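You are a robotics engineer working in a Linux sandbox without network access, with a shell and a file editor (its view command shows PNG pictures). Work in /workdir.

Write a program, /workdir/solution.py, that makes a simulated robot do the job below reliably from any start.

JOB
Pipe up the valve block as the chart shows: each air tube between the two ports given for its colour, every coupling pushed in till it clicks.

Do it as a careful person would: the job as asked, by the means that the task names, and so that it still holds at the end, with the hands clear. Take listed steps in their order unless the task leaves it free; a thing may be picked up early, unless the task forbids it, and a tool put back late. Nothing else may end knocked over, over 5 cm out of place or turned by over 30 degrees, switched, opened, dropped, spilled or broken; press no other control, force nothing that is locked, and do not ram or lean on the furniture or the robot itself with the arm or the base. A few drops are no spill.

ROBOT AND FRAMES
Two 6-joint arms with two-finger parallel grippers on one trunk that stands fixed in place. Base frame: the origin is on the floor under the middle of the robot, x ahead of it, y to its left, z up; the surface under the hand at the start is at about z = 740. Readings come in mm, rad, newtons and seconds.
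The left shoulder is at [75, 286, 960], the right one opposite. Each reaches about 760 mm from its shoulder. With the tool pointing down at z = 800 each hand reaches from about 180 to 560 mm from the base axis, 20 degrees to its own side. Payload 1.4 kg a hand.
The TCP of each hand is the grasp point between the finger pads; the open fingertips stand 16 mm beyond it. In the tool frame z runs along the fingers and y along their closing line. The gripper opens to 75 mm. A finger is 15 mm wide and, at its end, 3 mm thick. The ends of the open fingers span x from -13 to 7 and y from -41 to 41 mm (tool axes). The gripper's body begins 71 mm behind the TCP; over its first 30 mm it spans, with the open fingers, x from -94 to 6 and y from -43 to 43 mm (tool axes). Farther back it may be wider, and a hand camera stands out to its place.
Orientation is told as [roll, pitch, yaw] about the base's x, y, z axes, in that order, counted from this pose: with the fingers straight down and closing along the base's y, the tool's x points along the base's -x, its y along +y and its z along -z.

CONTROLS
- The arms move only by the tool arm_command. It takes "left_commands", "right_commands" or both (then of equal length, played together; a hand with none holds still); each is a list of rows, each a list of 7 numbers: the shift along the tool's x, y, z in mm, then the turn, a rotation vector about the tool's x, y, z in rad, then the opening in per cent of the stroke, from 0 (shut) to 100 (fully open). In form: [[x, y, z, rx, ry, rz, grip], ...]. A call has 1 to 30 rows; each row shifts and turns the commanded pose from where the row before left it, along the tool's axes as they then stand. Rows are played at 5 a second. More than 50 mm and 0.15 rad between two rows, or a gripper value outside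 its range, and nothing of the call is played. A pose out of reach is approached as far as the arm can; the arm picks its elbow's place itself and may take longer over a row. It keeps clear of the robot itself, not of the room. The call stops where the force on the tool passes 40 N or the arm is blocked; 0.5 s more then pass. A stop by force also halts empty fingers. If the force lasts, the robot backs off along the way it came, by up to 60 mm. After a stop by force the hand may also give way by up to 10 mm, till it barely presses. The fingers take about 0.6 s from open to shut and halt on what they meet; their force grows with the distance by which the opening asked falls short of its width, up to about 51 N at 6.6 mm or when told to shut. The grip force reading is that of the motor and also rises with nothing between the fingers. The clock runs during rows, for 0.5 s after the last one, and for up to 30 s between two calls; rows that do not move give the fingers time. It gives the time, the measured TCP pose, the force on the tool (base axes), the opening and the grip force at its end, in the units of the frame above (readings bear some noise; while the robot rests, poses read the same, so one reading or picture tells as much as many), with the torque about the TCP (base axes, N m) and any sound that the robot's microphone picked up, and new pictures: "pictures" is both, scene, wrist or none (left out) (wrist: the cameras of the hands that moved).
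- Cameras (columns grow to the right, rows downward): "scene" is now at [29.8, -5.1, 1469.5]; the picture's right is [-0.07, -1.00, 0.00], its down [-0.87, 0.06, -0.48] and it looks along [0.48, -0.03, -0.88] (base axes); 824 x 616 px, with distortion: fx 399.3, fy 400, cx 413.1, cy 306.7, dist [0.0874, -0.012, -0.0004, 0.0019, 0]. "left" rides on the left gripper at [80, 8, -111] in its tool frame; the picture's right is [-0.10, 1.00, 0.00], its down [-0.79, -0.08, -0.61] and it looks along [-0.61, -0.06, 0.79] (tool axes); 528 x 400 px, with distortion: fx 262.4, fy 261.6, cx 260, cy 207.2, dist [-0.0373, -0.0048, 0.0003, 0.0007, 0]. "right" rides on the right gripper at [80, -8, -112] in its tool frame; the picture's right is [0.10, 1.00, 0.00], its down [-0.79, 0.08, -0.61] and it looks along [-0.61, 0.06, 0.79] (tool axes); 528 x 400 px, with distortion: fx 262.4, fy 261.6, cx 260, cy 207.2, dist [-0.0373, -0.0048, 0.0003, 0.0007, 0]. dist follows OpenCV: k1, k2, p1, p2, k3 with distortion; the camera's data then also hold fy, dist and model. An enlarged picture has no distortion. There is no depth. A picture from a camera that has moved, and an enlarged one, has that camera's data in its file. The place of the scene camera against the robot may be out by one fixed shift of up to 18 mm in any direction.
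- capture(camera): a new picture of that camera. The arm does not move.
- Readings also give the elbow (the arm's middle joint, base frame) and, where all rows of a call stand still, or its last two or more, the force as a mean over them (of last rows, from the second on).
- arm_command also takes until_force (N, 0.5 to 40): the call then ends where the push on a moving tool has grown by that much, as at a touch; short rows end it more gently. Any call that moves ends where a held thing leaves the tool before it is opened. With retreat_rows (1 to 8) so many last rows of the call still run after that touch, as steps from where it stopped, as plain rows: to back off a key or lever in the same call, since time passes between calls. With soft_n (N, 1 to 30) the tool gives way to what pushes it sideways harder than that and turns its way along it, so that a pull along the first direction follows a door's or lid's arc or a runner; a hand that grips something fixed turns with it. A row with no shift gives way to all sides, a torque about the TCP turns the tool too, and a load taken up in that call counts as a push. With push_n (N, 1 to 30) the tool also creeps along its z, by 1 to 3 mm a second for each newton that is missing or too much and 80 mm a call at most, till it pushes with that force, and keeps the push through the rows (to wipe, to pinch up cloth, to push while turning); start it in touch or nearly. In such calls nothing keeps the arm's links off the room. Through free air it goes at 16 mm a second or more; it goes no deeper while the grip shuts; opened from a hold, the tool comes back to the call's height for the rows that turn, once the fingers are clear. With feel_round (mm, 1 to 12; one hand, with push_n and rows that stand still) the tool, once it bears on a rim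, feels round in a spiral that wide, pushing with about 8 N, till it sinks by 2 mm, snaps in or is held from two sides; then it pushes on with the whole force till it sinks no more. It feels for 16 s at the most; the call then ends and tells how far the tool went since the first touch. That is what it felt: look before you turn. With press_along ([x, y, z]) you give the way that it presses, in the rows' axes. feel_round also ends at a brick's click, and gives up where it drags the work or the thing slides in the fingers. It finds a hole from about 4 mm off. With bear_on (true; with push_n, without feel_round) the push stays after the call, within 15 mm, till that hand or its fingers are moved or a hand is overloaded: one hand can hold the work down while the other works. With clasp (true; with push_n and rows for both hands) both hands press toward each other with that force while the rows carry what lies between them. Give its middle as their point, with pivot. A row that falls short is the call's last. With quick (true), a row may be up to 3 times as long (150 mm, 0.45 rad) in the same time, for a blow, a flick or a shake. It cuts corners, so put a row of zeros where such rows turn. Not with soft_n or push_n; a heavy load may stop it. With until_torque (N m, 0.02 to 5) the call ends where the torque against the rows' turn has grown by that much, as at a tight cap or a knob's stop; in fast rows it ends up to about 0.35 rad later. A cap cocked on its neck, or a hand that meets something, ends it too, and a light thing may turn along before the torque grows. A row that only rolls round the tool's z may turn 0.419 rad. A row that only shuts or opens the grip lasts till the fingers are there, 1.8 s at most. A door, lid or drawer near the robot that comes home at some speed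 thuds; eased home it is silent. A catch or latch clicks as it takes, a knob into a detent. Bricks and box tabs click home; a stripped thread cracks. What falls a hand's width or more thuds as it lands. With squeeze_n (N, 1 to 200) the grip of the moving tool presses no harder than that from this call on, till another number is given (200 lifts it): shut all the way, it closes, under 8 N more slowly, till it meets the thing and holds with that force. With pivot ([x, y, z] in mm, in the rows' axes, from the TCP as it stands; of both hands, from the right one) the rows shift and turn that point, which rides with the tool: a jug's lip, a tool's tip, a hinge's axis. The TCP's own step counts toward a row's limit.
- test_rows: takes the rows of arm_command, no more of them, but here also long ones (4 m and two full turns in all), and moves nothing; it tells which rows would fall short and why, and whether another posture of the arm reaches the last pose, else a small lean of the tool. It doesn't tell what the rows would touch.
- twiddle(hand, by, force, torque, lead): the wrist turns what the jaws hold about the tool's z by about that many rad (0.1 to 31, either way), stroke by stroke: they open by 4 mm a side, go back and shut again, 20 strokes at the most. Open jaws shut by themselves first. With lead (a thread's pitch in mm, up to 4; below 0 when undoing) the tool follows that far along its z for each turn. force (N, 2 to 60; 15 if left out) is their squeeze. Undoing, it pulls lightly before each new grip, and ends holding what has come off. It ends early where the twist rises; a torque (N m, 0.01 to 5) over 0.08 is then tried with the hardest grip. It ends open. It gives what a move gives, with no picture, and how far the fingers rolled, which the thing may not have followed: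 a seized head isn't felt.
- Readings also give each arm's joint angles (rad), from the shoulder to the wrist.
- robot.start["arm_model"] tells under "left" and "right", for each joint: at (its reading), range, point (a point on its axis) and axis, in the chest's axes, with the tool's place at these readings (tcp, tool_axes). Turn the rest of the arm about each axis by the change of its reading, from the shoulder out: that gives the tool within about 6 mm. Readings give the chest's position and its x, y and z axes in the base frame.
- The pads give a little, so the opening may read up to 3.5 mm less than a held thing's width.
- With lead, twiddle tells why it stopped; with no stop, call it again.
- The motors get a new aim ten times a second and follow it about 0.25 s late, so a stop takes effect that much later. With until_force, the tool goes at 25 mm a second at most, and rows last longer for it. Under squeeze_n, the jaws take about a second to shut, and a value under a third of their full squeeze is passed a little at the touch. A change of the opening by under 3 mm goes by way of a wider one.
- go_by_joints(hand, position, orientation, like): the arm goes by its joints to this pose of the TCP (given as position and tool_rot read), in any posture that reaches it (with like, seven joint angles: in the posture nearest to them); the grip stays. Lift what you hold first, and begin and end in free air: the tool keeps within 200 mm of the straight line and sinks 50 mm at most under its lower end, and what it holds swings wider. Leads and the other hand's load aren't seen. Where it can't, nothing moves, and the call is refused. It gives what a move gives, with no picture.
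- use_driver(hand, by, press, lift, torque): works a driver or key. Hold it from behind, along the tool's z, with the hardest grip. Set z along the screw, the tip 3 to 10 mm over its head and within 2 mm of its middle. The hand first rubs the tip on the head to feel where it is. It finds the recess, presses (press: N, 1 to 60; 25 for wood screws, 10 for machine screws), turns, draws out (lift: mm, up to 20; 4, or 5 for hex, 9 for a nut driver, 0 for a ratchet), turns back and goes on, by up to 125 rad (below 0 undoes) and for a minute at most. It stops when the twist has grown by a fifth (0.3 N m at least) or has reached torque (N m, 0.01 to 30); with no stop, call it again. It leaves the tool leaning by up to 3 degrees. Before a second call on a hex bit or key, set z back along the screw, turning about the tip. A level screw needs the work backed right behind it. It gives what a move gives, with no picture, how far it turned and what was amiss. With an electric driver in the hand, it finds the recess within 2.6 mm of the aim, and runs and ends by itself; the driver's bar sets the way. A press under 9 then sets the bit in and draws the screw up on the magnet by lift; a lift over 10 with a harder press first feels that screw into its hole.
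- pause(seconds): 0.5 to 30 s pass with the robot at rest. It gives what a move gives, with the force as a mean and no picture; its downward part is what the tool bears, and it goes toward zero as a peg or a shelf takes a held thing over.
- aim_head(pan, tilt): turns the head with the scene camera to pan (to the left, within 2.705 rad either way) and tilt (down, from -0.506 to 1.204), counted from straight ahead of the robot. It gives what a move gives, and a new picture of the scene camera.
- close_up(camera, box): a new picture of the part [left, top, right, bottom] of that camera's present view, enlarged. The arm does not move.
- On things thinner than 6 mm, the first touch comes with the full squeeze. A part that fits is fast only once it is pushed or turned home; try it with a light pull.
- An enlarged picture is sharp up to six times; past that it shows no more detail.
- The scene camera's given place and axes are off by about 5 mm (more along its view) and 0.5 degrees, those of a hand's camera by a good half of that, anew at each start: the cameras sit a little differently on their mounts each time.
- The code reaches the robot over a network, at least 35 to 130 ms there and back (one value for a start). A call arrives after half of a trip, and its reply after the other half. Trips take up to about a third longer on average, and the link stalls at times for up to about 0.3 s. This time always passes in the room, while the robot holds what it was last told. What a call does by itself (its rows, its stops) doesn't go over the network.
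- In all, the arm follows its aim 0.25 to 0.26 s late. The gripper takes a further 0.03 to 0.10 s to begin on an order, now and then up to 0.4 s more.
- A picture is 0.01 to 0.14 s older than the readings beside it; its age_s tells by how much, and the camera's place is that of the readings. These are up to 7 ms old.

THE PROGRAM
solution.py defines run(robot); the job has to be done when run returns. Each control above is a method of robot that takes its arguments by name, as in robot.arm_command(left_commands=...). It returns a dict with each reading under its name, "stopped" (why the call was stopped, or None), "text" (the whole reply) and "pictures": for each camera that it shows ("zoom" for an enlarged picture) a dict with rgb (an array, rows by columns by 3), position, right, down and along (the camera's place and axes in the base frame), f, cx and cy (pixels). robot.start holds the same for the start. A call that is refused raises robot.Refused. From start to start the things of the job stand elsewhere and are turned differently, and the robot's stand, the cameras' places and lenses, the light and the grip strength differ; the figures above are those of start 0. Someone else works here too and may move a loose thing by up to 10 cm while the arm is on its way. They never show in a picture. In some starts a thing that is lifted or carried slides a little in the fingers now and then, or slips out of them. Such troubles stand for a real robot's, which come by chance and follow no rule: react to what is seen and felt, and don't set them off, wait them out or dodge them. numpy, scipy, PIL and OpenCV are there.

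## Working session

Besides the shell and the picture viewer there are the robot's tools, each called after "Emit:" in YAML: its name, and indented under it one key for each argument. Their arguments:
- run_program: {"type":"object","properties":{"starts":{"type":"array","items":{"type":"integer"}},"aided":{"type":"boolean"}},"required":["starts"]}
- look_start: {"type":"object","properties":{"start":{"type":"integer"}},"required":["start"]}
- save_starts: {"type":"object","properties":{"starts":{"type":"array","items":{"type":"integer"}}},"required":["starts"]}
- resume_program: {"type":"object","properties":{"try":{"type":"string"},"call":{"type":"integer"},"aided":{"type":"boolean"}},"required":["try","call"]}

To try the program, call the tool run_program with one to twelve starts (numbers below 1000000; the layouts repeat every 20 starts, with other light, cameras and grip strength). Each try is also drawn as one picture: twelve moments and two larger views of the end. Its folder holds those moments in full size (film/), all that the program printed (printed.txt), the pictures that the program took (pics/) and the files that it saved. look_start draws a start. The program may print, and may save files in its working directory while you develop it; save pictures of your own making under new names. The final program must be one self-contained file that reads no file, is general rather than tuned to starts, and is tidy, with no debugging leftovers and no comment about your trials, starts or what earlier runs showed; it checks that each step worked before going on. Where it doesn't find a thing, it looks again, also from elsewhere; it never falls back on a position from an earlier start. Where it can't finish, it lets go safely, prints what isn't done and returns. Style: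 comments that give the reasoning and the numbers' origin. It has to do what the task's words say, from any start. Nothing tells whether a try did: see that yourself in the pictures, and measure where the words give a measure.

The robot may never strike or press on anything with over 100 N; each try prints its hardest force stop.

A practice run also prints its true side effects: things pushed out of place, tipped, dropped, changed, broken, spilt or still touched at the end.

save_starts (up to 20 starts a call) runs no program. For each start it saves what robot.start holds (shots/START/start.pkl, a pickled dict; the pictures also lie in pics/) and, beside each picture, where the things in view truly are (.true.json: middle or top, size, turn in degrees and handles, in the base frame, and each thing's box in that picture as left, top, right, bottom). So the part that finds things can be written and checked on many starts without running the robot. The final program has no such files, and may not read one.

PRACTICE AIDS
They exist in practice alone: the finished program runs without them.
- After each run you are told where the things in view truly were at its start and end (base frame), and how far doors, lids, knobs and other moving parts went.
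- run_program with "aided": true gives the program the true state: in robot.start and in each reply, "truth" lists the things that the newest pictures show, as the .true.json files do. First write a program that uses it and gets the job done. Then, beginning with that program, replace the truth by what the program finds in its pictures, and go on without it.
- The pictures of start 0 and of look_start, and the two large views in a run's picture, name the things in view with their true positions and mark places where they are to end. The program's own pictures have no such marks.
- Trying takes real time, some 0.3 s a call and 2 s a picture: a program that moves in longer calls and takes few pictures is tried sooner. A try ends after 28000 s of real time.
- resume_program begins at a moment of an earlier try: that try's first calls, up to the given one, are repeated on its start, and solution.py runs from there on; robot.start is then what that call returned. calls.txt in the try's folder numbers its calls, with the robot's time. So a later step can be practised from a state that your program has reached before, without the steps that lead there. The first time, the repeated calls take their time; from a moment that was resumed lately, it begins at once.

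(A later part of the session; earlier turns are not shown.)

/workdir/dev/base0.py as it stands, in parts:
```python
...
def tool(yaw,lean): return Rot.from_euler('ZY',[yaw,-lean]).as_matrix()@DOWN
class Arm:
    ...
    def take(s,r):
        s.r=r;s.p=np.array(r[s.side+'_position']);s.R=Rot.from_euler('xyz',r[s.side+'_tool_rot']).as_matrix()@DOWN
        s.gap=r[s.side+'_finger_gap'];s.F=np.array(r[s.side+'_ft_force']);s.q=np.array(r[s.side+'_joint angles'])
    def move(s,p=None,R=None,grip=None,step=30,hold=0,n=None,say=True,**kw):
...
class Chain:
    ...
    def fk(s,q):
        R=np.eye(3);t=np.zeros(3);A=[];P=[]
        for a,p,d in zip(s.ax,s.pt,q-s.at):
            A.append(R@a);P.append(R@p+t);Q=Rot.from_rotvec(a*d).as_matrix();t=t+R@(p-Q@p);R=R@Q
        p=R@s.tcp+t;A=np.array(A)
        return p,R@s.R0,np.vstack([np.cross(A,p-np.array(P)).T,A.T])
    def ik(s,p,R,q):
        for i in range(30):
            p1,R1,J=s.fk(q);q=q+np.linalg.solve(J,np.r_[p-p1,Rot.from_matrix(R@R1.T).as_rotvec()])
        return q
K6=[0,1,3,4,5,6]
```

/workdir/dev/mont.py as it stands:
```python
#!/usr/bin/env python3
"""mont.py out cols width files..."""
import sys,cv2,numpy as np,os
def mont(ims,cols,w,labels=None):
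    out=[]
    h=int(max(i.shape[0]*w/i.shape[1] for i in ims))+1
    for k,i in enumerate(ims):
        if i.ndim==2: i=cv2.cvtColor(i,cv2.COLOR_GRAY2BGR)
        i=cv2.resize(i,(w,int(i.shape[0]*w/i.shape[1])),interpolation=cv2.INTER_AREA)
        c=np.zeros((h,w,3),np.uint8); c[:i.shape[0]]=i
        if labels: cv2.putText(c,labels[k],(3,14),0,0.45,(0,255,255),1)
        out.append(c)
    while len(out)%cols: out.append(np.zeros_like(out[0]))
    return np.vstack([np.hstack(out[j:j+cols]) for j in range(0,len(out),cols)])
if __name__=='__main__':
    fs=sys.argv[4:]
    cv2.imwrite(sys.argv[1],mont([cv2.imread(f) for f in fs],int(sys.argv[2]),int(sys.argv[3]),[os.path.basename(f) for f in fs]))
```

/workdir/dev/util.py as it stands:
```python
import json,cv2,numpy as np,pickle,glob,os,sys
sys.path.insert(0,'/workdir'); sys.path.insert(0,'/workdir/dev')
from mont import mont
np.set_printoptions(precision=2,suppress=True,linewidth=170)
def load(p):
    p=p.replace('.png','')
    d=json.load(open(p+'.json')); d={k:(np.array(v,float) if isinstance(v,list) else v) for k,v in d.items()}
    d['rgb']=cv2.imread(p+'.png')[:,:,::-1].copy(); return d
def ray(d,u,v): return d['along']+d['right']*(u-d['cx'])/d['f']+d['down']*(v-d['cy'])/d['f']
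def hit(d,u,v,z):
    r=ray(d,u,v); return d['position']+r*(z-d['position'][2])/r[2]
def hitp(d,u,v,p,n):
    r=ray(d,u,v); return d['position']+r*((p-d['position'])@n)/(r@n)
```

Emit:
run_program:
  starts: [1]

```text
start 1: the program ran to its end; ended at 24 s after 19 calls; force stops 0; side effects: air green a is still touched; picture: runs/010_start1/film.png
truly, at the start (base frame, mm): blue air tube middle [449.0, 384.0, 743.0]; blue coupling middle [438.0, 290.0, 747.0], turned -172.0 degrees; blue coupling middle [487.0, 298.0, 747.0], turned -172.0 degrees; black air tube middle [625.0, 369.0, 743.0]; black coupling middle [625.0, 275.0, 747.0], turned -164.0 degrees; black coupling middle [673.0, 289.0, 747.0], turned -164.0 degrees; yellow air tube middle [461.0, -430.0, 743.0]; yellow coupling middle [431.0, -340.0, 747.0], turned 3.0 degrees; yellow coupling middle [481.0, -338.0, 747.0], turned 3.0 degrees; green air tube middle [382.0, 263.0, 743.0]; green coupling middle [374.0, 169.0, 747.0], turned -169.0 degrees; green coupling middle [423.0, 179.0, 747.0], turned -169.0 degrees; red air tube middle [324.0, -298.0, 743.0]; red coupling middle [323.0, -204.0, 747.0], turned -14.0 degrees; red coupling middle [372.0, -217.0, 747.0], turned -14.0 degrees; orange air tube middle [605.0, -384.0, 743.0]
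truly, at the end (base frame, mm): blue air tube middle [449.0, 384.0, 743.0]; blue coupling middle [438.0, 290.0, 747.0], turned -172.0 degrees; blue coupling middle [487.0, 298.0, 747.0], turned -172.0 degrees; black air tube middle [625.0, 369.0, 743.0]; black coupling middle [625.0, 275.0, 747.0], turned -164.0 degrees; black coupling middle [673.0, 289.0, 747.0], turned -164.0 degrees; yellow coupling middle [431.0, -340.0, 747.0], turned 3.0 degrees; yellow coupling middle [481.0, -338.0, 747.0], turned 3.0 degrees; green air tube middle [355.0, 150.0, 758.0]; green coupling middle [456.0, 139.0, 779.0], turned -91.0 degrees; green coupling middle [429.0, 177.0, 747.0], turned -99.0 degrees; red air tube middle [324.0, -298.0, 743.0]; red coupling middle [323.0, -204.0, 747.0], turned -14.0 degrees; red coupling middle [372.0, -217.0, 747.0], turned -14.0 degrees; orange air tube middle [605.0, -384.0, 743.0]; orange coupling middle [545.0, -311.0, 747.0], turned 23.0 degrees
4.4 cmd [360. 163. 775.] at [359.3 163.1 776. ] err [-0.7  0.1  1. ] [ 0.06 -0.3  -0.29] F [ 1.9 -1.8 -0.7] gap 75.0 None []
15.9 cmd [371.5 181.  780. ] at [372.2 180.7 782.1] err [ 0.7 -0.3  2.1] [-0.01 -0.49  0.11] F [ 0.6 -0.4  0.9] gap 27.0 None []
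16.9 cmd [371.5 181.  754.5] at [371.6 181.1 756.7] err [0.1 0.1 2.2] [ 0.05 -0.21  0.06] F [-1.2  0.3  1.8] gap 27.0 None []
18.5 cmd [371.5 181.  754.5] at [372.1 181.4 756.6] err [0.6 0.4 2.1] [ 0.09 -0.43 -0.04] F [-0.7  0.3  1. ] gap 12.4 None []
19.6 cmd [371.5 181.  800. ] at [370.2 181.9 797.6] err [-1.3  0.9 -2.4] [ 0.04  0.14 -0.01] F [-0.1  0.5 -1.3] gap 12.4 None []
22.9 cmd [420. 138. 792.] at [419.8 139.  792.8] err [-0.2  1.   0.8] [-0.   -0.11 -0.11] F [-3.5  1.8  0.8] gap 12.4 None []
24.1 cmd [445. 138. 792.] at [445.  138.3 793.6] err [0.  0.3 1.6] [ 0.09 -0.28  0.07] F [-0.7  0.2 -0.9] gap 12.4 None []
```

```bash
cd /workdir; R=$(ls -d runs/* | tail -1); tail -3 $R/calls.txt; dev/mont.py /tmp/a.png 3 528 $(ls $R/pics/*.png | grep -v scene | tail -9)
```

```text
17 24.1 s arm_command
18 24.2 s close_up
19 24.3 s close_up
```

View /tmp/a.png

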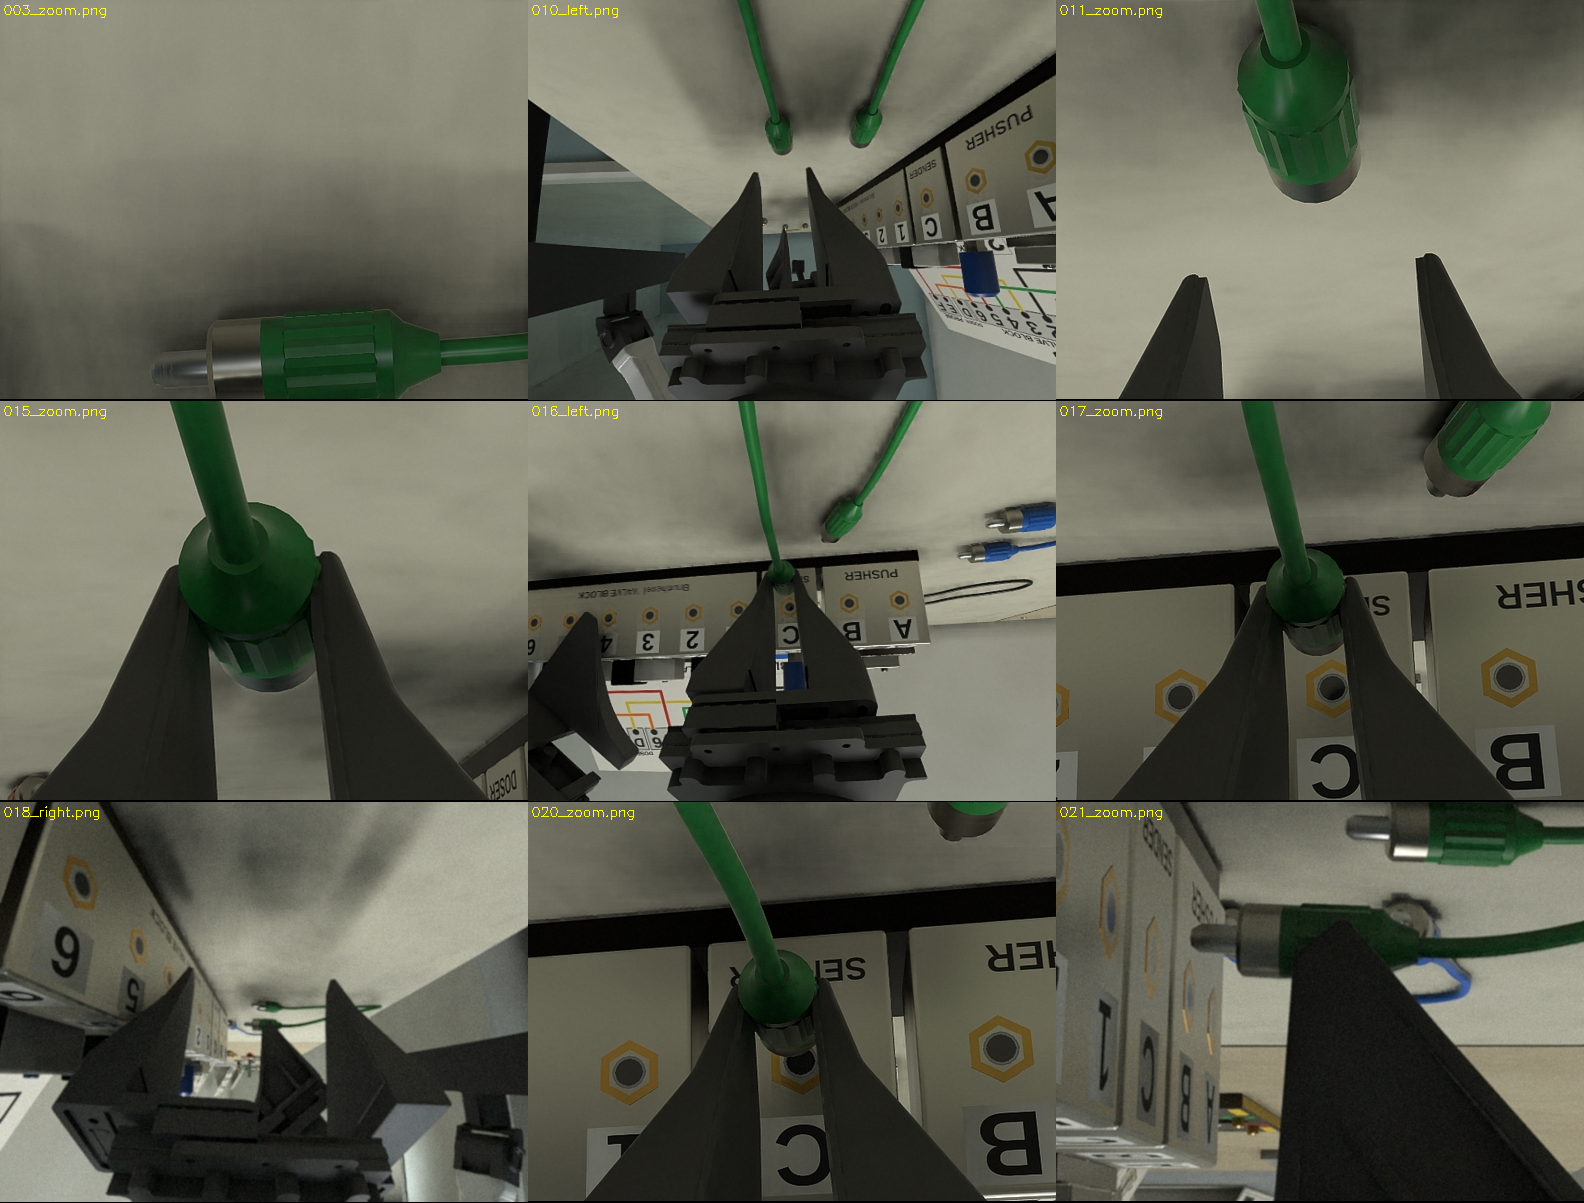

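```bash
cd /workdir; cat dev/base0.py - > solution.py <<'EOF'
def run(robot):
    a=Arm(robot,'left');a.cp=np.array([445,138,792.]);a.cR=tool(0,np.radians(40));a.grip=0
    ch=Chain(robot.start,'left')
    def rep(r):
        extra=[l for l in r['text'].split('\n') if not l.startswith(('left','right','chest','head','clock'))]
        print(a.p,np.degrees(r['left_tool_rot']),r.get('left_mean force',a.F),extra,[k for k in r if not k.startswith(('left','right','chest','head'))] if extra else '')
        return extra
    R=tool(np.radians(.7),np.radians(42))
    rep(a.move([449,138.5,797],R,say=False))
    robot.close_up(camera='right',box=[200,190,288,256])
    robot.close_up(camera='left',box=[170,110,346,243])
    q0=ch.ik(np.array([456,139,796.3]),R,a.q[K6])
    rep(a.move([455,139,796.5],R,say=False))
    for F in (1,2,3,4,5,6,7,8,10,12,14,16):
        q0=ch.ik(np.array([a.p[0]+1,139,796.3]),R,a.q[K6])
        J=ch.fk(q0)[2];tau=J.T@np.r_[F/1000,0,0,0,-F*.012,0]
        p,Rc,_=ch.fk(q0+tau/np.array([80,80,80,10,10,10]))
        print(F,end=' ');e=rep(a.move(p,Rc,hold=2,say=False))
        if F in (2,6,10) or e: robot.close_up(camera='right',box=[200,190,288,256])
        if e: break
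    if a.r['stopped']: a.cp,a.cR=a.p,a.R
    rep(a.move(a.p,a.R,say=False))
    robot.close_up(camera='left',box=[170,110,346,243])
    p=a.p.copy()
    rep(a.move(p-[15,0,0],say=False))
    a.move(p,say=False);a.move(grip=35,hold=2,say=False);a.move([450,138,850],pictures='both',say=False)
    robot.close_up(camera='right',box=[200,190,288,256])
EOF
```

```text
(no output)
```

Emit:
resume_program:
  try: "010_start1"
  call: 17

```text
start 1: the program ran to its end; ended at 45 s after 26 calls; force stops 0; side effects: none; picture: runs/011_start1/film.png
truly, at the start (base frame, mm): blue air tube middle [449.0, 384.0, 743.0]; blue coupling middle [438.0, 290.0, 747.0], turned -172.0 degrees; blue coupling middle [487.0, 298.0, 747.0], turned -172.0 degrees; black air tube middle [625.0, 369.0, 743.0]; black coupling middle [625.0, 275.0, 747.0], turned -164.0 degrees; black coupling middle [673.0, 289.0, 747.0], turned -164.0 degrees; yellow air tube middle [461.0, -430.0, 743.0]; yellow coupling middle [431.0, -340.0, 747.0], turned 3.0 degrees; yellow coupling middle [481.0, -338.0, 747.0], turned 3.0 degrees; green air tube middle [382.0, 263.0, 743.0]; green coupling middle [374.0, 169.0, 747.0], turned -169.0 degrees; green coupling middle [423.0, 179.0, 747.0], turned -169.0 degrees; red air tube middle [324.0, -298.0, 743.0]; red coupling middle [323.0, -204.0, 747.0], turned -14.0 degrees; red coupling middle [372.0, -217.0, 747.0], turned -14.0 degrees; orange air tube middle [605.0, -384.0, 743.0]
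truly, at the end (base frame, mm): blue air tube middle [449.0, 384.0, 743.0]; blue coupling middle [438.0, 290.0, 747.0], turned -172.0 degrees; blue coupling middle [487.0, 298.0, 747.0], turned -172.0 degrees; black air tube middle [625.0, 369.0, 743.0]; black coupling middle [673.0, 289.0, 747.0], turned -164.0 degrees; yellow coupling middle [431.0, -340.0, 747.0], turned 3.0 degrees; yellow coupling middle [481.0, -338.0, 747.0], turned 3.0 degrees; green air tube middle [361.0, 139.0, 743.0]; green coupling middle [464.0, 141.0, 747.0], turned -78.0 degrees; green coupling middle [432.0, 178.0, 747.0], turned -89.0 degrees; red air tube middle [324.0, -298.0, 743.0]; red coupling middle [323.0, -204.0, 747.0], turned -14.0 degrees; red coupling middle [372.0, -217.0, 747.0], turned -14.0 degrees; orange coupling middle [545.0, -311.0, 747.0], turned 23.0 degrees; chart middle [728.0, -44.0, 873.0], turned -92.0 degrees
[448.3 139.1 795.6] [  0.34 -41.37   0.4 ] [-0.7  0.6 -0.2] [] 
[452.8 139.2 796.6] [  0.29 -41.6    0.29] [-2.7  0.2  1.5] [] 
1 [453.2 138.9 796.7] [  0.  -42.    0.8] [-1.12, -0.15, -0.04] [] 
2 [453.7 139.6 796.8] [  0.11 -42.     0.57] [-3.12, 0.32, -0.1] [] 
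3 [454.1 139.7 796.9] [  0.   -42.11   0.69] [-2.64, -0.38, -0.5] [] 
4 [455.3 139.6 797.1] [  0.   -42.11   0.92] [-4.86, 0.74, 0.0] [] 
5 [456.2 139.6 797.4] [ -0.11 -42.11   0.92] [-5.46, -0.04, 0.54] [] 
6 [456.9 139.8 797.5] [  0.   -42.11   0.92] [-6.77, 0.67, -1.27] [] 
7 [457.5 139.9 797.9] [  0.11 -42.23   0.8 ] [-6.99, -0.52, -0.26] [] 
8 [458.5 140.  797.7] [ -0.11 -42.28   0.92] [-8.6, 0.06, 0.56] [] 
10 [459.3 140.  798.2] [  0.   -42.28   0.97] [-10.05, 1.03, -2.67] [] 
12 [460.3 140.3 798.4] [ -0.11 -42.51   1.2 ] [-12.36, 0.87, 0.42] [] 
14 [457.2 139.1 797.1] [ -0.11 -41.2    0.8 ] [-14.32, 0.7, -2.47] ['stops so far: 1', 'stopped in row 3 (left hand): the arm was blocked; the commanded pose is now the measured one'] ['stopped', 'text', 'clock', 'stops so far', 'stopped in row 3 (left hand)', 'pictures']
[457.3 139.2 797.1] [ -0.11 -41.2    0.8 ] [0.8, -0.98, -0.31] ['stops so far: 1'] ['stopped', 'text', 'clock', 'stops so far', 'pictures']
[448.  137.8 797.3] [ -1.26 -42.63   1.72] [ 1.6 -1.8 -1.9] ['stops so far: 1'] ['stopped', 'text', 'clock', 'stops so far', 'pictures']
```

```bash
cd /workdir; R=$(ls -d runs/* | tail -1); dev/mont.py /tmp/a.png 3 480 $(ls $R/pics/*.png | grep -v scene | tail -9)
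```

```text
(no output)
```

View /tmp/a.png

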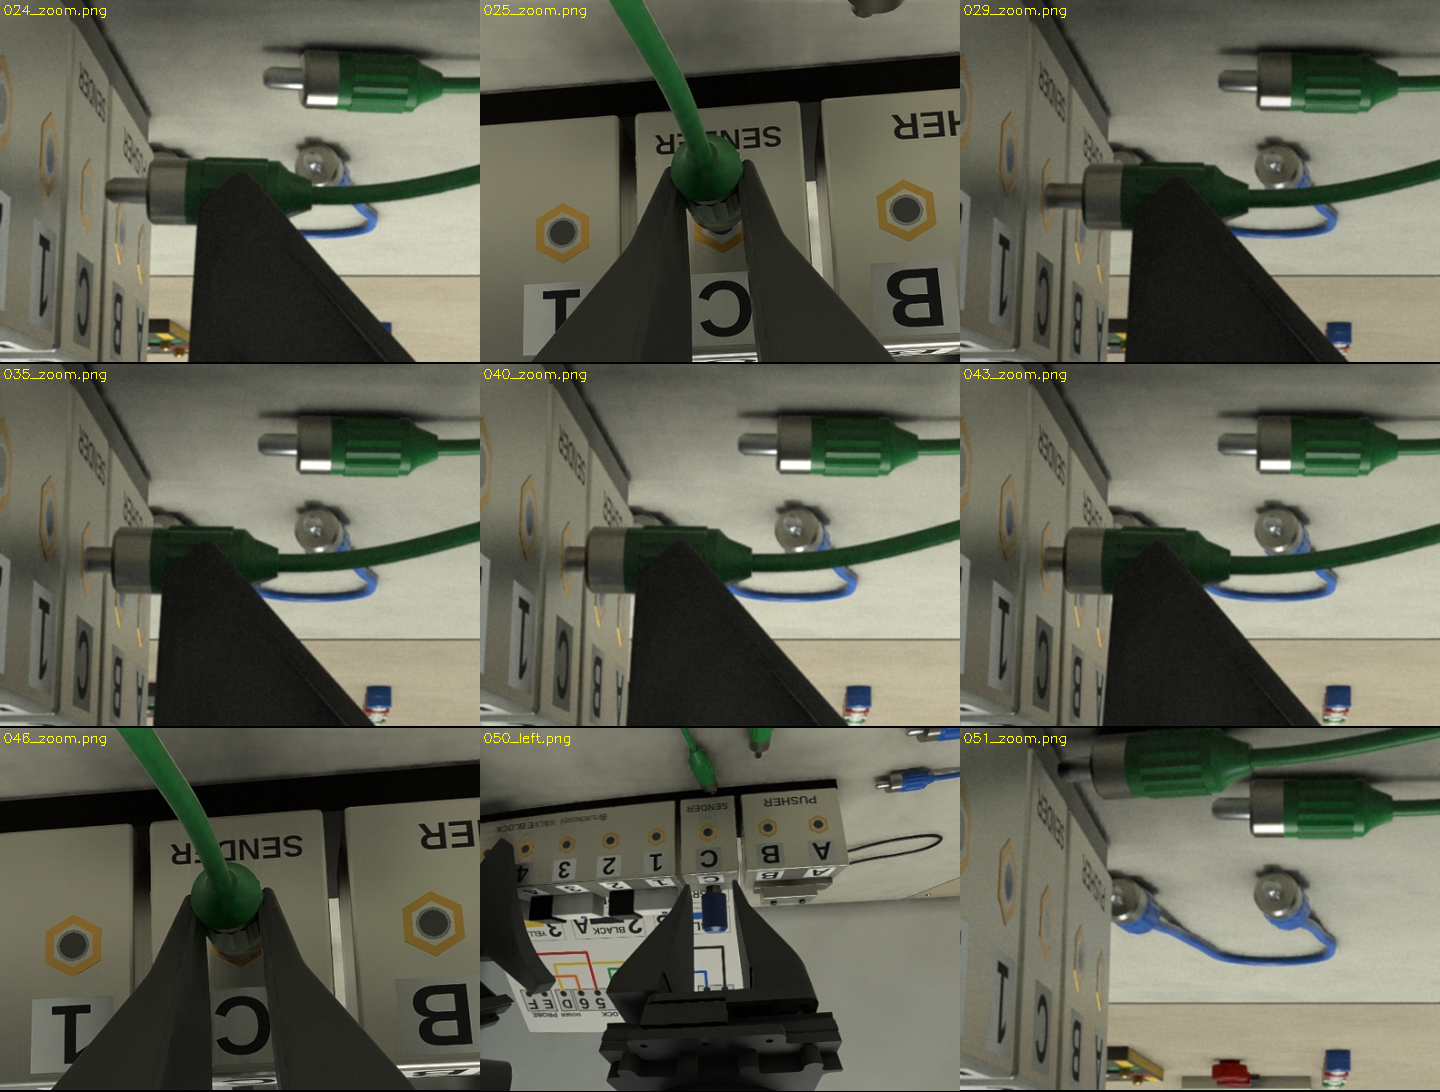

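```bash
cd /workdir; cat dev/base0.py - > solution.py <<'EOF'
def run(robot):
    a=Arm(robot,'left');a.cp=np.array([445,138,792.]);a.cR=tool(0,np.radians(40));a.grip=0
    ch=Chain(robot.start,'left')
    def rep(r):
        a.take(r)
        extra=[l for l in r['text'].split('\n') if not l.startswith(('left','right','chest','head','clock','stops so'))]
        print(r['clock'],a.p,np.degrees(r['left_tool_rot']),r.get('left_mean force',a.F),extra,[k for k in r if not k.startswith(('left','right','chest','head'))][3:] if extra else '')
        if r['stopped']: a.cp,a.cR=a.p,a.R
        return extra
    def path(poses):
        rows=[]
        for p,R in poses:
            rows.append([*map(float,a.cR.T@(p-a.cp)),*map(float,Rot.from_matrix(a.cR.T@R).as_rotvec()),0]);a.cp,a.cR=p,R
        return rep(robot.arm_command(left_commands=rows))
    R=tool(np.radians(.7),np.radians(42))
    rep(a.move([449,138.5,797],R,say=False))
    rep(a.move([455,139,796.5],R,say=False))
    def pose(F,x):
        q0=ch.ik(np.array([x,139.3,796.8]),R,a.q[K6])
        J=ch.fk(q0)[2];tau=J.T@np.r_[F/1000,0,0,0,-F*.012,0]
        return ch.fk(q0+tau/np.array([80,80,80,10,10,10]))[:2]
    for top in (12,16,20,24,28):
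        up=list(np.arange(4,top+1,4));Fs=up+[top]+up[-2::-1]+[0]
        x=a.p[0]
        print(top,end=' ');e=path([pose(F,x+1+F*.3) for F in Fs])
        robot.close_up(camera='right',box=[200,190,288,256])
        if 'lick' in str(e): break
    else:
        rep(robot.arm_command(left_commands=[[0]*7]*20,push_n=25,press_along=list(map(float,a.cR.T@[1,0,0]))))
        robot.close_up(camera='right',box=[200,190,288,256])
    p=a.cp.copy()
    rep(a.move(p-[20,0,0],say=False))
    a.move(p,say=False);a.move(grip=35,hold=2,say=False);a.move([450,138,850],say=False)
    robot.close_up(camera='right',box=[200,190,288,256])
EOF
```

```text
(no output)
```

Emit:
resume_program:
  try: "010_start1"
  call: 17

```text
start 1: the program ran to its end; ended at 49 s after 19 calls; force stops 0; side effects: none; picture: runs/012_start1/film.png
truly, at the start (base frame, mm): blue air tube middle [449.0, 384.0, 743.0]; blue coupling middle [438.0, 290.0, 747.0], turned -172.0 degrees; blue coupling middle [487.0, 298.0, 747.0], turned -172.0 degrees; black air tube middle [625.0, 369.0, 743.0]; black coupling middle [625.0, 275.0, 747.0], turned -164.0 degrees; black coupling middle [673.0, 289.0, 747.0], turned -164.0 degrees; yellow air tube middle [461.0, -430.0, 743.0]; yellow coupling middle [431.0, -340.0, 747.0], turned 3.0 degrees; yellow coupling middle [481.0, -338.0, 747.0], turned 3.0 degrees; green air tube middle [382.0, 263.0, 743.0]; green coupling middle [374.0, 169.0, 747.0], turned -169.0 degrees; green coupling middle [423.0, 179.0, 747.0], turned -169.0 degrees; red air tube middle [324.0, -298.0, 743.0]; red coupling middle [323.0, -204.0, 747.0], turned -14.0 degrees; red coupling middle [372.0, -217.0, 747.0], turned -14.0 degrees; orange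 air tube middle [605.0, -384.0, 743.0]
truly, at the end (base frame, mm): blue air tube middle [449.0, 384.0, 743.0]; blue coupling middle [438.0, 290.0, 747.0], turned -172.0 degrees; blue coupling middle [487.0, 298.0, 747.0], turned -172.0 degrees; black air tube middle [625.0, 369.0, 743.0]; yellow coupling middle [431.0, -340.0, 747.0], turned 3.0 degrees; yellow coupling middle [481.0, -338.0, 747.0], turned 3.0 degrees; green air tube middle [367.0, 141.0, 758.0]; green coupling middle [472.0, 140.0, 781.0], turned -92.0 degrees; green coupling middle [431.0, 179.0, 747.0], turned -92.0 degrees; red air tube middle [324.0, -298.0, 743.0]; red coupling middle [323.0, -204.0, 747.0], turned -14.0 degrees; red coupling middle [372.0, -217.0, 747.0], turned -14.0 degrees; orange coupling middle [545.0, -311.0, 747.0], turned 23.0 degrees; chart middle [728.0, -44.0, 873.0], turned -92.0 degrees
24.9 [448.1 139.  795.8] [  0.46 -41.37   0.52] [ 0.8 -0.2 -0.5] [] 
25.7 [452.6 139.2 796.6] [  0.29 -41.6    0.63] [-1.7  1.   0.2] [] 
12 27.8 [454.8 137.4 796.8] [ -0.17 -42.51   0.57] [ 3.9 -1.  -1. ] [] 
16 30.3 [456.  137.4 796.9] [ -0.4  -41.83   0.8 ] [ 0.7  0.3 -2.2] [] 
20 33.3 [460.3 137.4 796.5] [ -0.52 -42.4    0.97] [ 0.6 -0.1  0.8] ['heard: snap'] ['heard', 'pictures']
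24 36.6 [460.8 137.9 796.8] [ -0.11 -42.     0.69] [ 0.4 -0.6 -0.4] [] 
28 40.4 [461.3 138.8 796.5] [ -0.11 -42.     0.57] [ 1.  -0.3  0.9] [] 
45.1 [468.4 141.5 794.6] [  2.98 -27.33  -4.18] [-19.67, 2.15, 15.76] [] 
46.0 [466.6 141.  793.9] [  2.18 -30.42  -3.5 ] [-14.5   0.3  17.1] []
```

```bash
cd /workdir; R=$(ls -d runs/* | tail -1); dev/mont.py /tmp/a.png 4 330 $(ls $R/pics/*zoom.png | tail -7)
```

```text
(no output)
```

View /tmp/a.png

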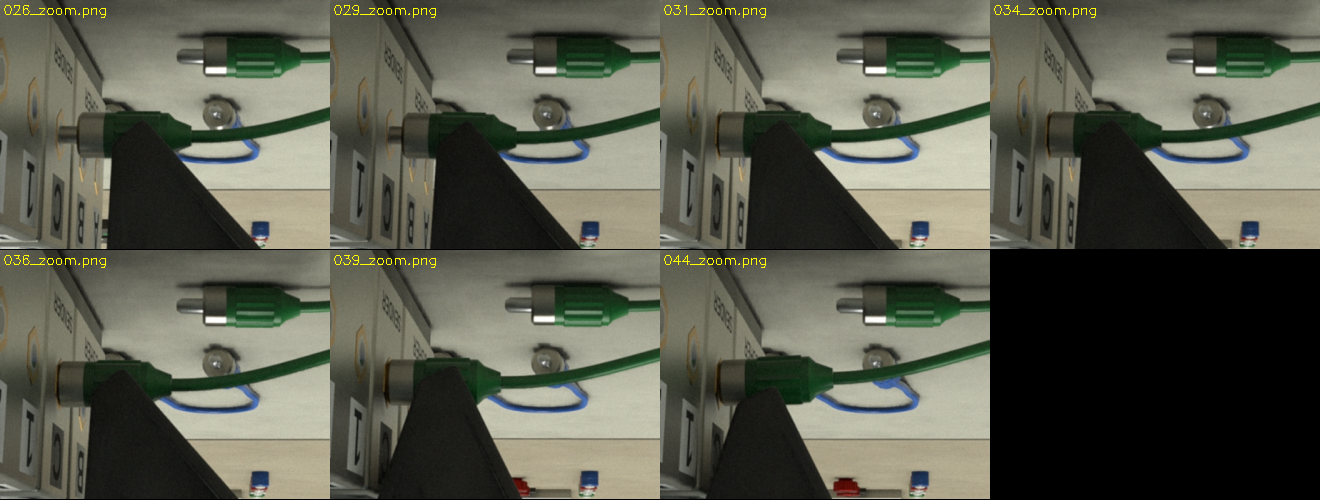

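```bash
cd /workdir; cat dev/base0.py - > solution.py <<'EOF'
def run(robot):
    a=Arm(robot,'left');a.cp=np.array([445,138,792.]);a.cR=tool(0,np.radians(40));a.grip=0
    b=Arm(robot,'right')
    b.move([330,-240,930],tool(np.radians(90),np.radians(58)),say=False)
    def go(p,pic=False,yaw=0):
        r=a.move(p,tool(np.radians(yaw),np.radians(40)),say=False,step=15,pictures='both')
        T=r['truth']
        if pic: T=T+robot.close_up(camera='right',box=[100,50,428,300])['truth']
        print(p,sorted({(tuple(int(x) for x in t['centre']),t['yaw']+90,t.get('tilt')) for t in T if t['name']=='green coupling'}))
    go([400,90,792],1)
    for z in (850,900,950,1000,1050): go([400,90,z],1)
    for z in (950,900,850,792): go([400,90,z],1)
    for y in (60,30,0,-30,-60): go([400,y,792])
    go([450,-60,792])
EOF
```

```text
(no output)
```

Emit:
resume_program:
  try: "010_start1"
  call: 17
  aided: true

```text
start 1: the program ran to its end; ended at 49 s after 27 calls; force stops 0; side effects: air green a is still touched; picture: runs/013_start1/film.png
truly, at the start (base frame, mm): blue air tube middle [449.0, 384.0, 743.0]; blue coupling middle [438.0, 290.0, 747.0], turned -172.0 degrees; blue coupling middle [487.0, 298.0, 747.0], turned -172.0 degrees; black air tube middle [625.0, 369.0, 743.0]; black coupling middle [625.0, 275.0, 747.0], turned -164.0 degrees; black coupling middle [673.0, 289.0, 747.0], turned -164.0 degrees; yellow air tube middle [461.0, -430.0, 743.0]; yellow coupling middle [431.0, -340.0, 747.0], turned 3.0 degrees; yellow coupling middle [481.0, -338.0, 747.0], turned 3.0 degrees; green air tube middle [382.0, 263.0, 743.0]; green coupling middle [374.0, 169.0, 747.0], turned -169.0 degrees; green coupling middle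 [423.0, 179.0, 747.0], turned -169.0 degrees; red air tube middle [324.0, -298.0, 743.0]; red coupling middle [323.0, -204.0, 747.0], turned -14.0 degrees; red coupling middle [372.0, -217.0, 747.0], turned -14.0 degrees; orange air tube middle [605.0, -384.0, 743.0]
truly, at the end (base frame, mm): blue air tube middle [449.0, 384.0, 743.0]; blue coupling middle [438.0, 290.0, 747.0], turned -172.0 degrees; blue coupling middle [487.0, 298.0, 747.0], turned -172.0 degrees; black air tube middle [625.0, 369.0, 743.0]; yellow air tube middle [461.0, -430.0, 743.0]; yellow coupling middle [431.0, -340.0, 747.0], turned 3.0 degrees; yellow coupling middle [481.0, -338.0, 747.0], turned 3.0 degrees; green air tube middle [351.0, -2.0, 752.0]; green coupling middle [461.0, -56.0, 775.0], turned -90.0 degrees; green coupling middle [369.0, 125.0, 747.0], turned -28.0 degrees; red air tube middle [324.0, -298.0, 743.0]; red coupling middle [323.0, -204.0, 747.0], turned -14.0 degrees; red coupling middle [372.0, -217.0, 747.0], turned -14.0 degrees; orange air tube middle [605.0, -384.0, 743.0]; orange coupling middle [545.0, -311.0, 747.0], turned 23.0 degrees; orange coupling middle [591.0, -291.0, 747.0], turned 24.0 degrees
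[400, 90, 792] [((412, 94, 774), -1.0, 87), ((430, 175, 747), 0.0, 90), ((430, 175, 747), 1.0, 90)]
[400, 90, 850] [((410, 94, 831), -1.0, 87), ((430, 177, 747), 11.0, 90)]
[400, 90, 900] [((409, 94, 881), -1.0, 87), ((431, 178, 749), 36.0, 79)]
[400, 90, 950] [((409, 93, 929), -1.0, 87), ((433, 179, 752), 75.0, 61), ((433, 179, 752), 78.0, 61)]
[400, 90, 1000] [((375, 146, 758), 116.0, 39), ((409, 92, 980), -1.0, 87)]
[400, 90, 1050] [((361, 129, 767), 148.0, 13), ((364, 132, 767), 148.0, 14), ((407, 93, 1033), -1.0, 87), ((408, 92, 1033), -1.0, 87)]
[400, 90, 950] [((341, 116, 755), 120.0, 49), ((409, 91, 936), -1.0, 87)]
[400, 90, 900] [((338, 116, 752), 95.0, 60), ((410, 90, 886), -1.0, 87)]
[400, 90, 850] [((339, 116, 752), 50.0, 61), ((409, 91, 836), -1.0, 87)]
[400, 90, 792] [((363, 129, 747), 5.0, 90), ((410, 91, 778), -1.0, 87)]
[400, 60, 792] [((363, 129, 747), 5.0, 90), ((411, 64, 777), -1.0, 87)]
[400, 30, 792] [((364, 129, 747), 16.0, 90), ((412, 35, 776), -1.0, 87)]
[400, 0, 792] [((365, 129, 747), 24.0, 90), ((412, 6, 775), 0.0, 87)]
[400, -30, 792] [((367, 128, 747), 36.0, 90), ((412, -23, 776), 0.0, 87)]
[400, -60, 792] [((367, 126, 747), 47.0, 90), ((413, -53, 775), 0.0, 87)]
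[450, -60, 792] [((369, 125, 747), 62.0, 90), ((461, -56, 775), 0.0, 87)]
```

```bash
cd /workdir; R=$(ls -d runs/* | tail -1); python3 -c "
from dev.util import *
fs=sorted(glob.glob('$R/pics/*zoom.png'))[-10:]
g=sorted(glob.glob('$R/pics/*scene.png'))[-7:]
cv2.imwrite('/tmp/a.png',mont([cv2.imread(f)[::-1,::-1] for f in fs]+[cv2.imread(g[i])[220:430,270:550] for i in (0,2,4,5,6)],5,380))"
```

```text
(no output)
```

View /tmp/a.png

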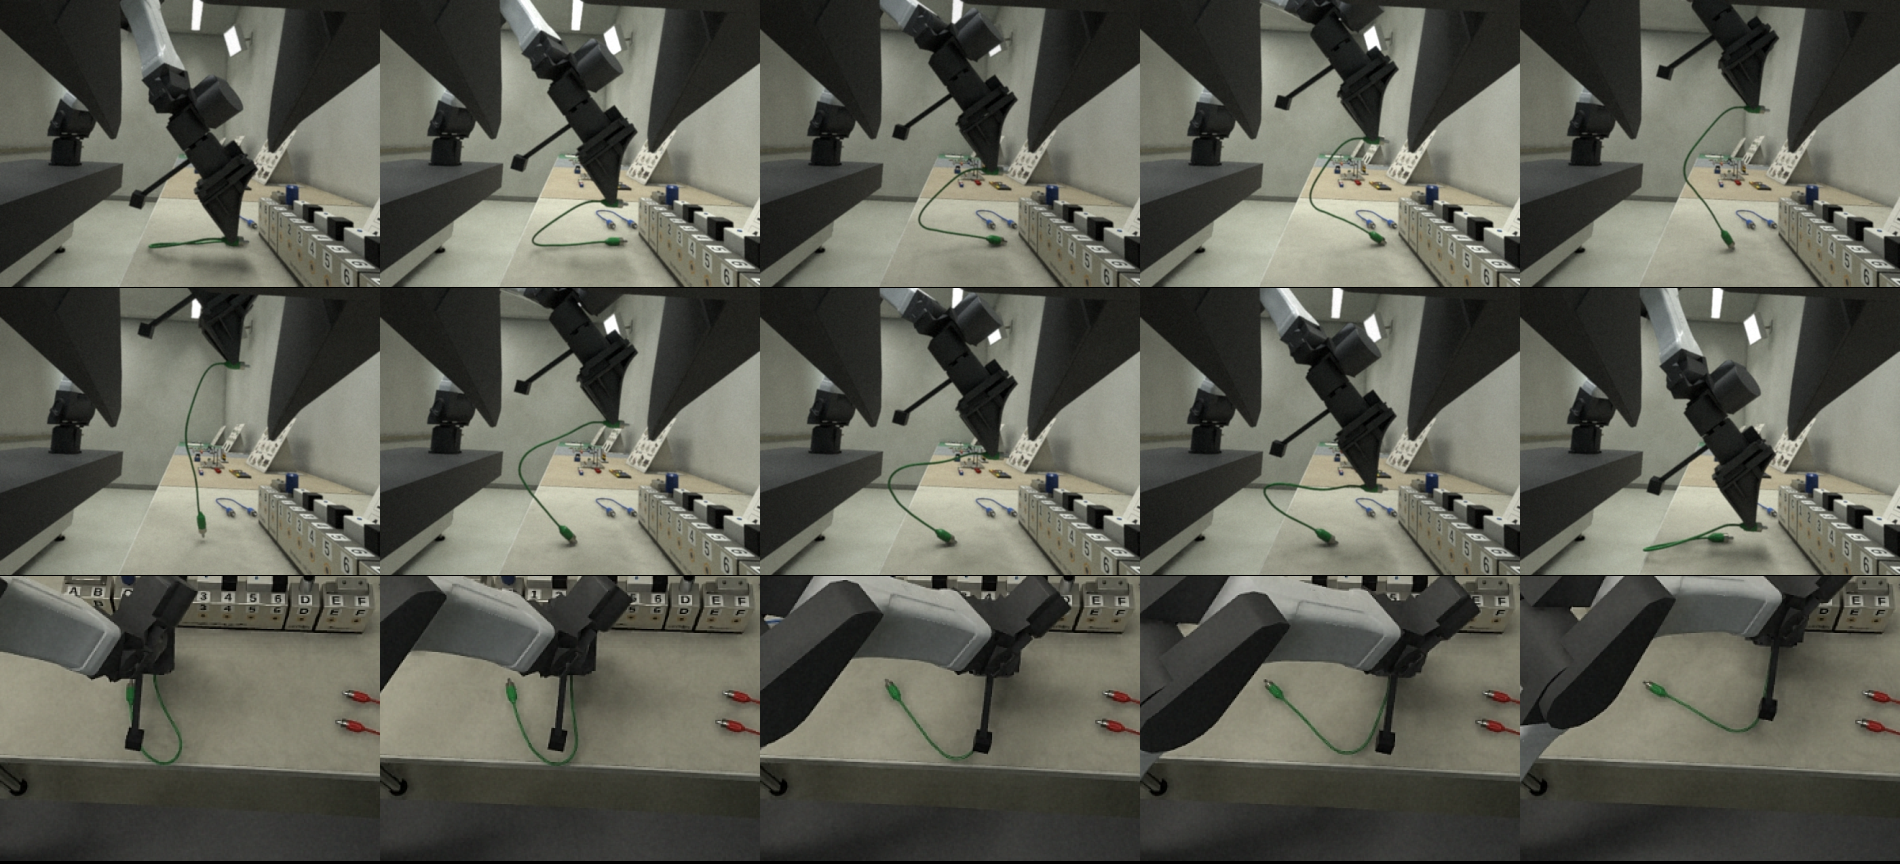

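```bash
cd /workdir; df -h . | tail -1; cat > dev/t1.py <<'EOF'
from util import *
from scipy.spatial.transform import Rotation as Rot
def norm(rgb):
    a=rgb[::4,::4].reshape(-1,3).astype(np.float32);g=a.min(1);w=np.median(a[g>=np.percentile(g,60)],0);return rgb/w
st={}
for i in (0,2,5,7,9,10,11,13,15,18):
    T=[t for c in ('scene','left','right') for t in json.load(open(f'shots/{i}/pics/000_{c}.true.json'))['things'] if 'coupling' in t['name']]
    for n in ('011','012'):
        d=load(f'runs/009_start{i}/pics/{n}_zoom');im=cv2.GaussianBlur(norm(d['rgb']),(0,0),1.5);hsv=cv2.cvtColor(im,cv2.COLOR_RGB2HSV)
        for t in T:
            q=np.array([d['right'],d['down'],d['along']])@(t['centre']-d['position']);u,v=(q[:2]/q[2]*d['f']+[d['cx'],d['cy']]).astype(int)
            if 30<u<790 and 30<v<580:
                w=hsv[v-18:v+18,u-22:u+22].reshape(-1,3)
                k=np.argsort(w[:,2] if 'black' in t['name'] else -w[:,1])[:60]
                h=w[k].copy();h[:,0]=(h[:,0]+60)%360-60
                st.setdefault(t['name'],[]).append(np.median(h,0))
for k,v in st.items(): print(k,np.percentile(v,[3,50,97],axis=0).T.tolist().__repr__()[:0],*np.percentile(v,[3,50,97],axis=0).T)
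for side,n in (('left','002'),('right','006')):
  out=[]
  for i in (0,2,5,7,9,10,11,13,15,18):
    s=pickle.load(open(f'shots/{i}/start.pkl','rb'));R=Rot.from_euler('xyz',s[side+'_tool_rot']).as_matrix()@np.diag([-1,1,-1]);p=s['pictures'][side]
    A=R.T@np.array([p['right'],p['down'],p['along']]).T;o=R.T@(p['position']-s[side+'_position'])
    d=load(f'runs/009_start{i}/pics/{n}_zoom');m=(cv2.GaussianBlur(norm(d['rgb']),(0,0),1).max(2)<.58).astype('uint8');m=cv2.morphologyEx(m,cv2.MORPH_OPEN,np.ones((5,5)))
    _,lab=cv2.connectedComponents(m);tips=[]
    for u in (5,520):
        v,uu=np.nonzero(lab==lab[-3,u]);r=np.c_[(uu-d['cx'])/d['f'],(v-d['cy'])/d['f'],np.ones(len(v))]@A.T
        P=o+r*((16-o[2])/r[:,2])[:,None];tips.append(P[P[:,0]>P[:,0].max()-.6].mean(0))
    out.append(np.r_[tips[0][:2],tips[1][:2],tips[1][1]-tips[0][1]])
  print(np.array(out).T,np.median(out,0))
EOF
python3 dev/t1.py;  dev/mont.py /tmp/a.png 5 300 runs/009_start{0,5,7,10,15}/pics/002_zoom.png runs/009_start{0,5,7,10,15}/pics/006_zoom.png
```

```text
/dev/vda        252G  1.6G   80G   2% /
blue coupling  [219.12 220.15 220.54] [0.73 0.77 0.8 ] [0.75 0.87 1.04]
black coupling  [ 30.28 157.79 225.8 ] [0.02 0.05 0.16] [0.18 0.21 0.23]
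green coupling  [135.23 137.03 138.68] [0.6  0.62 0.67] [0.55 0.65 0.79]
yellow coupling  [46.68 47.7  49.03] [0.75 0.78 0.85] [0.86 0.97 1.09]
red coupling  [ 1.08  1.99 47.92] [0.2  0.75 0.79] [0.65 0.82 0.96]
orange coupling  [21.29 21.58 22.43] [0.78 0.8  0.82] [0.95 1.02 1.09]
[[  8.79   4.49   3.8    4.69   8.33   7.5    7.02   3.27   4.63   6.67]
 [-39.08 -37.63 -36.2  -43.07 -42.38 -37.14 -37.36 -44.37 -38.44 -41.4 ]
 [  8.3    4.69   4.13   4.87   8.62   7.75   7.19   3.61   4.51   7.05]
 [ 40.02  42.1   43.27  39.27  37.81  39.79  41.18  37.35  38.37  39.13]
 [ 79.1   79.74  79.47  82.34  80.18  76.93  78.54  81.72  76.81  80.53]] [  5.68 -38.76   5.96  39.53  79.6 ]
[[  5.79   8.67   1.42   4.65   7.1    6.53   7.88   4.86   4.93  12.46]
 [-38.83 -37.03 -38.6  -42.39 -39.11 -41.74   2.95 -37.93 -38.46   9.13]
 [  5.77   8.2    1.48   4.21   7.33   6.28   5.72   4.31   4.97   8.21]
 [ 38.16  37.49  43.76  34.53  38.91  39.76  41.95  43.    39.41  42.58]
 [ 76.99  74.52  82.36  76.92  78.02  81.5   39.    80.93  77.87  33.45]] [  6.16 -38.53   5.75  39.58  77.43]
```

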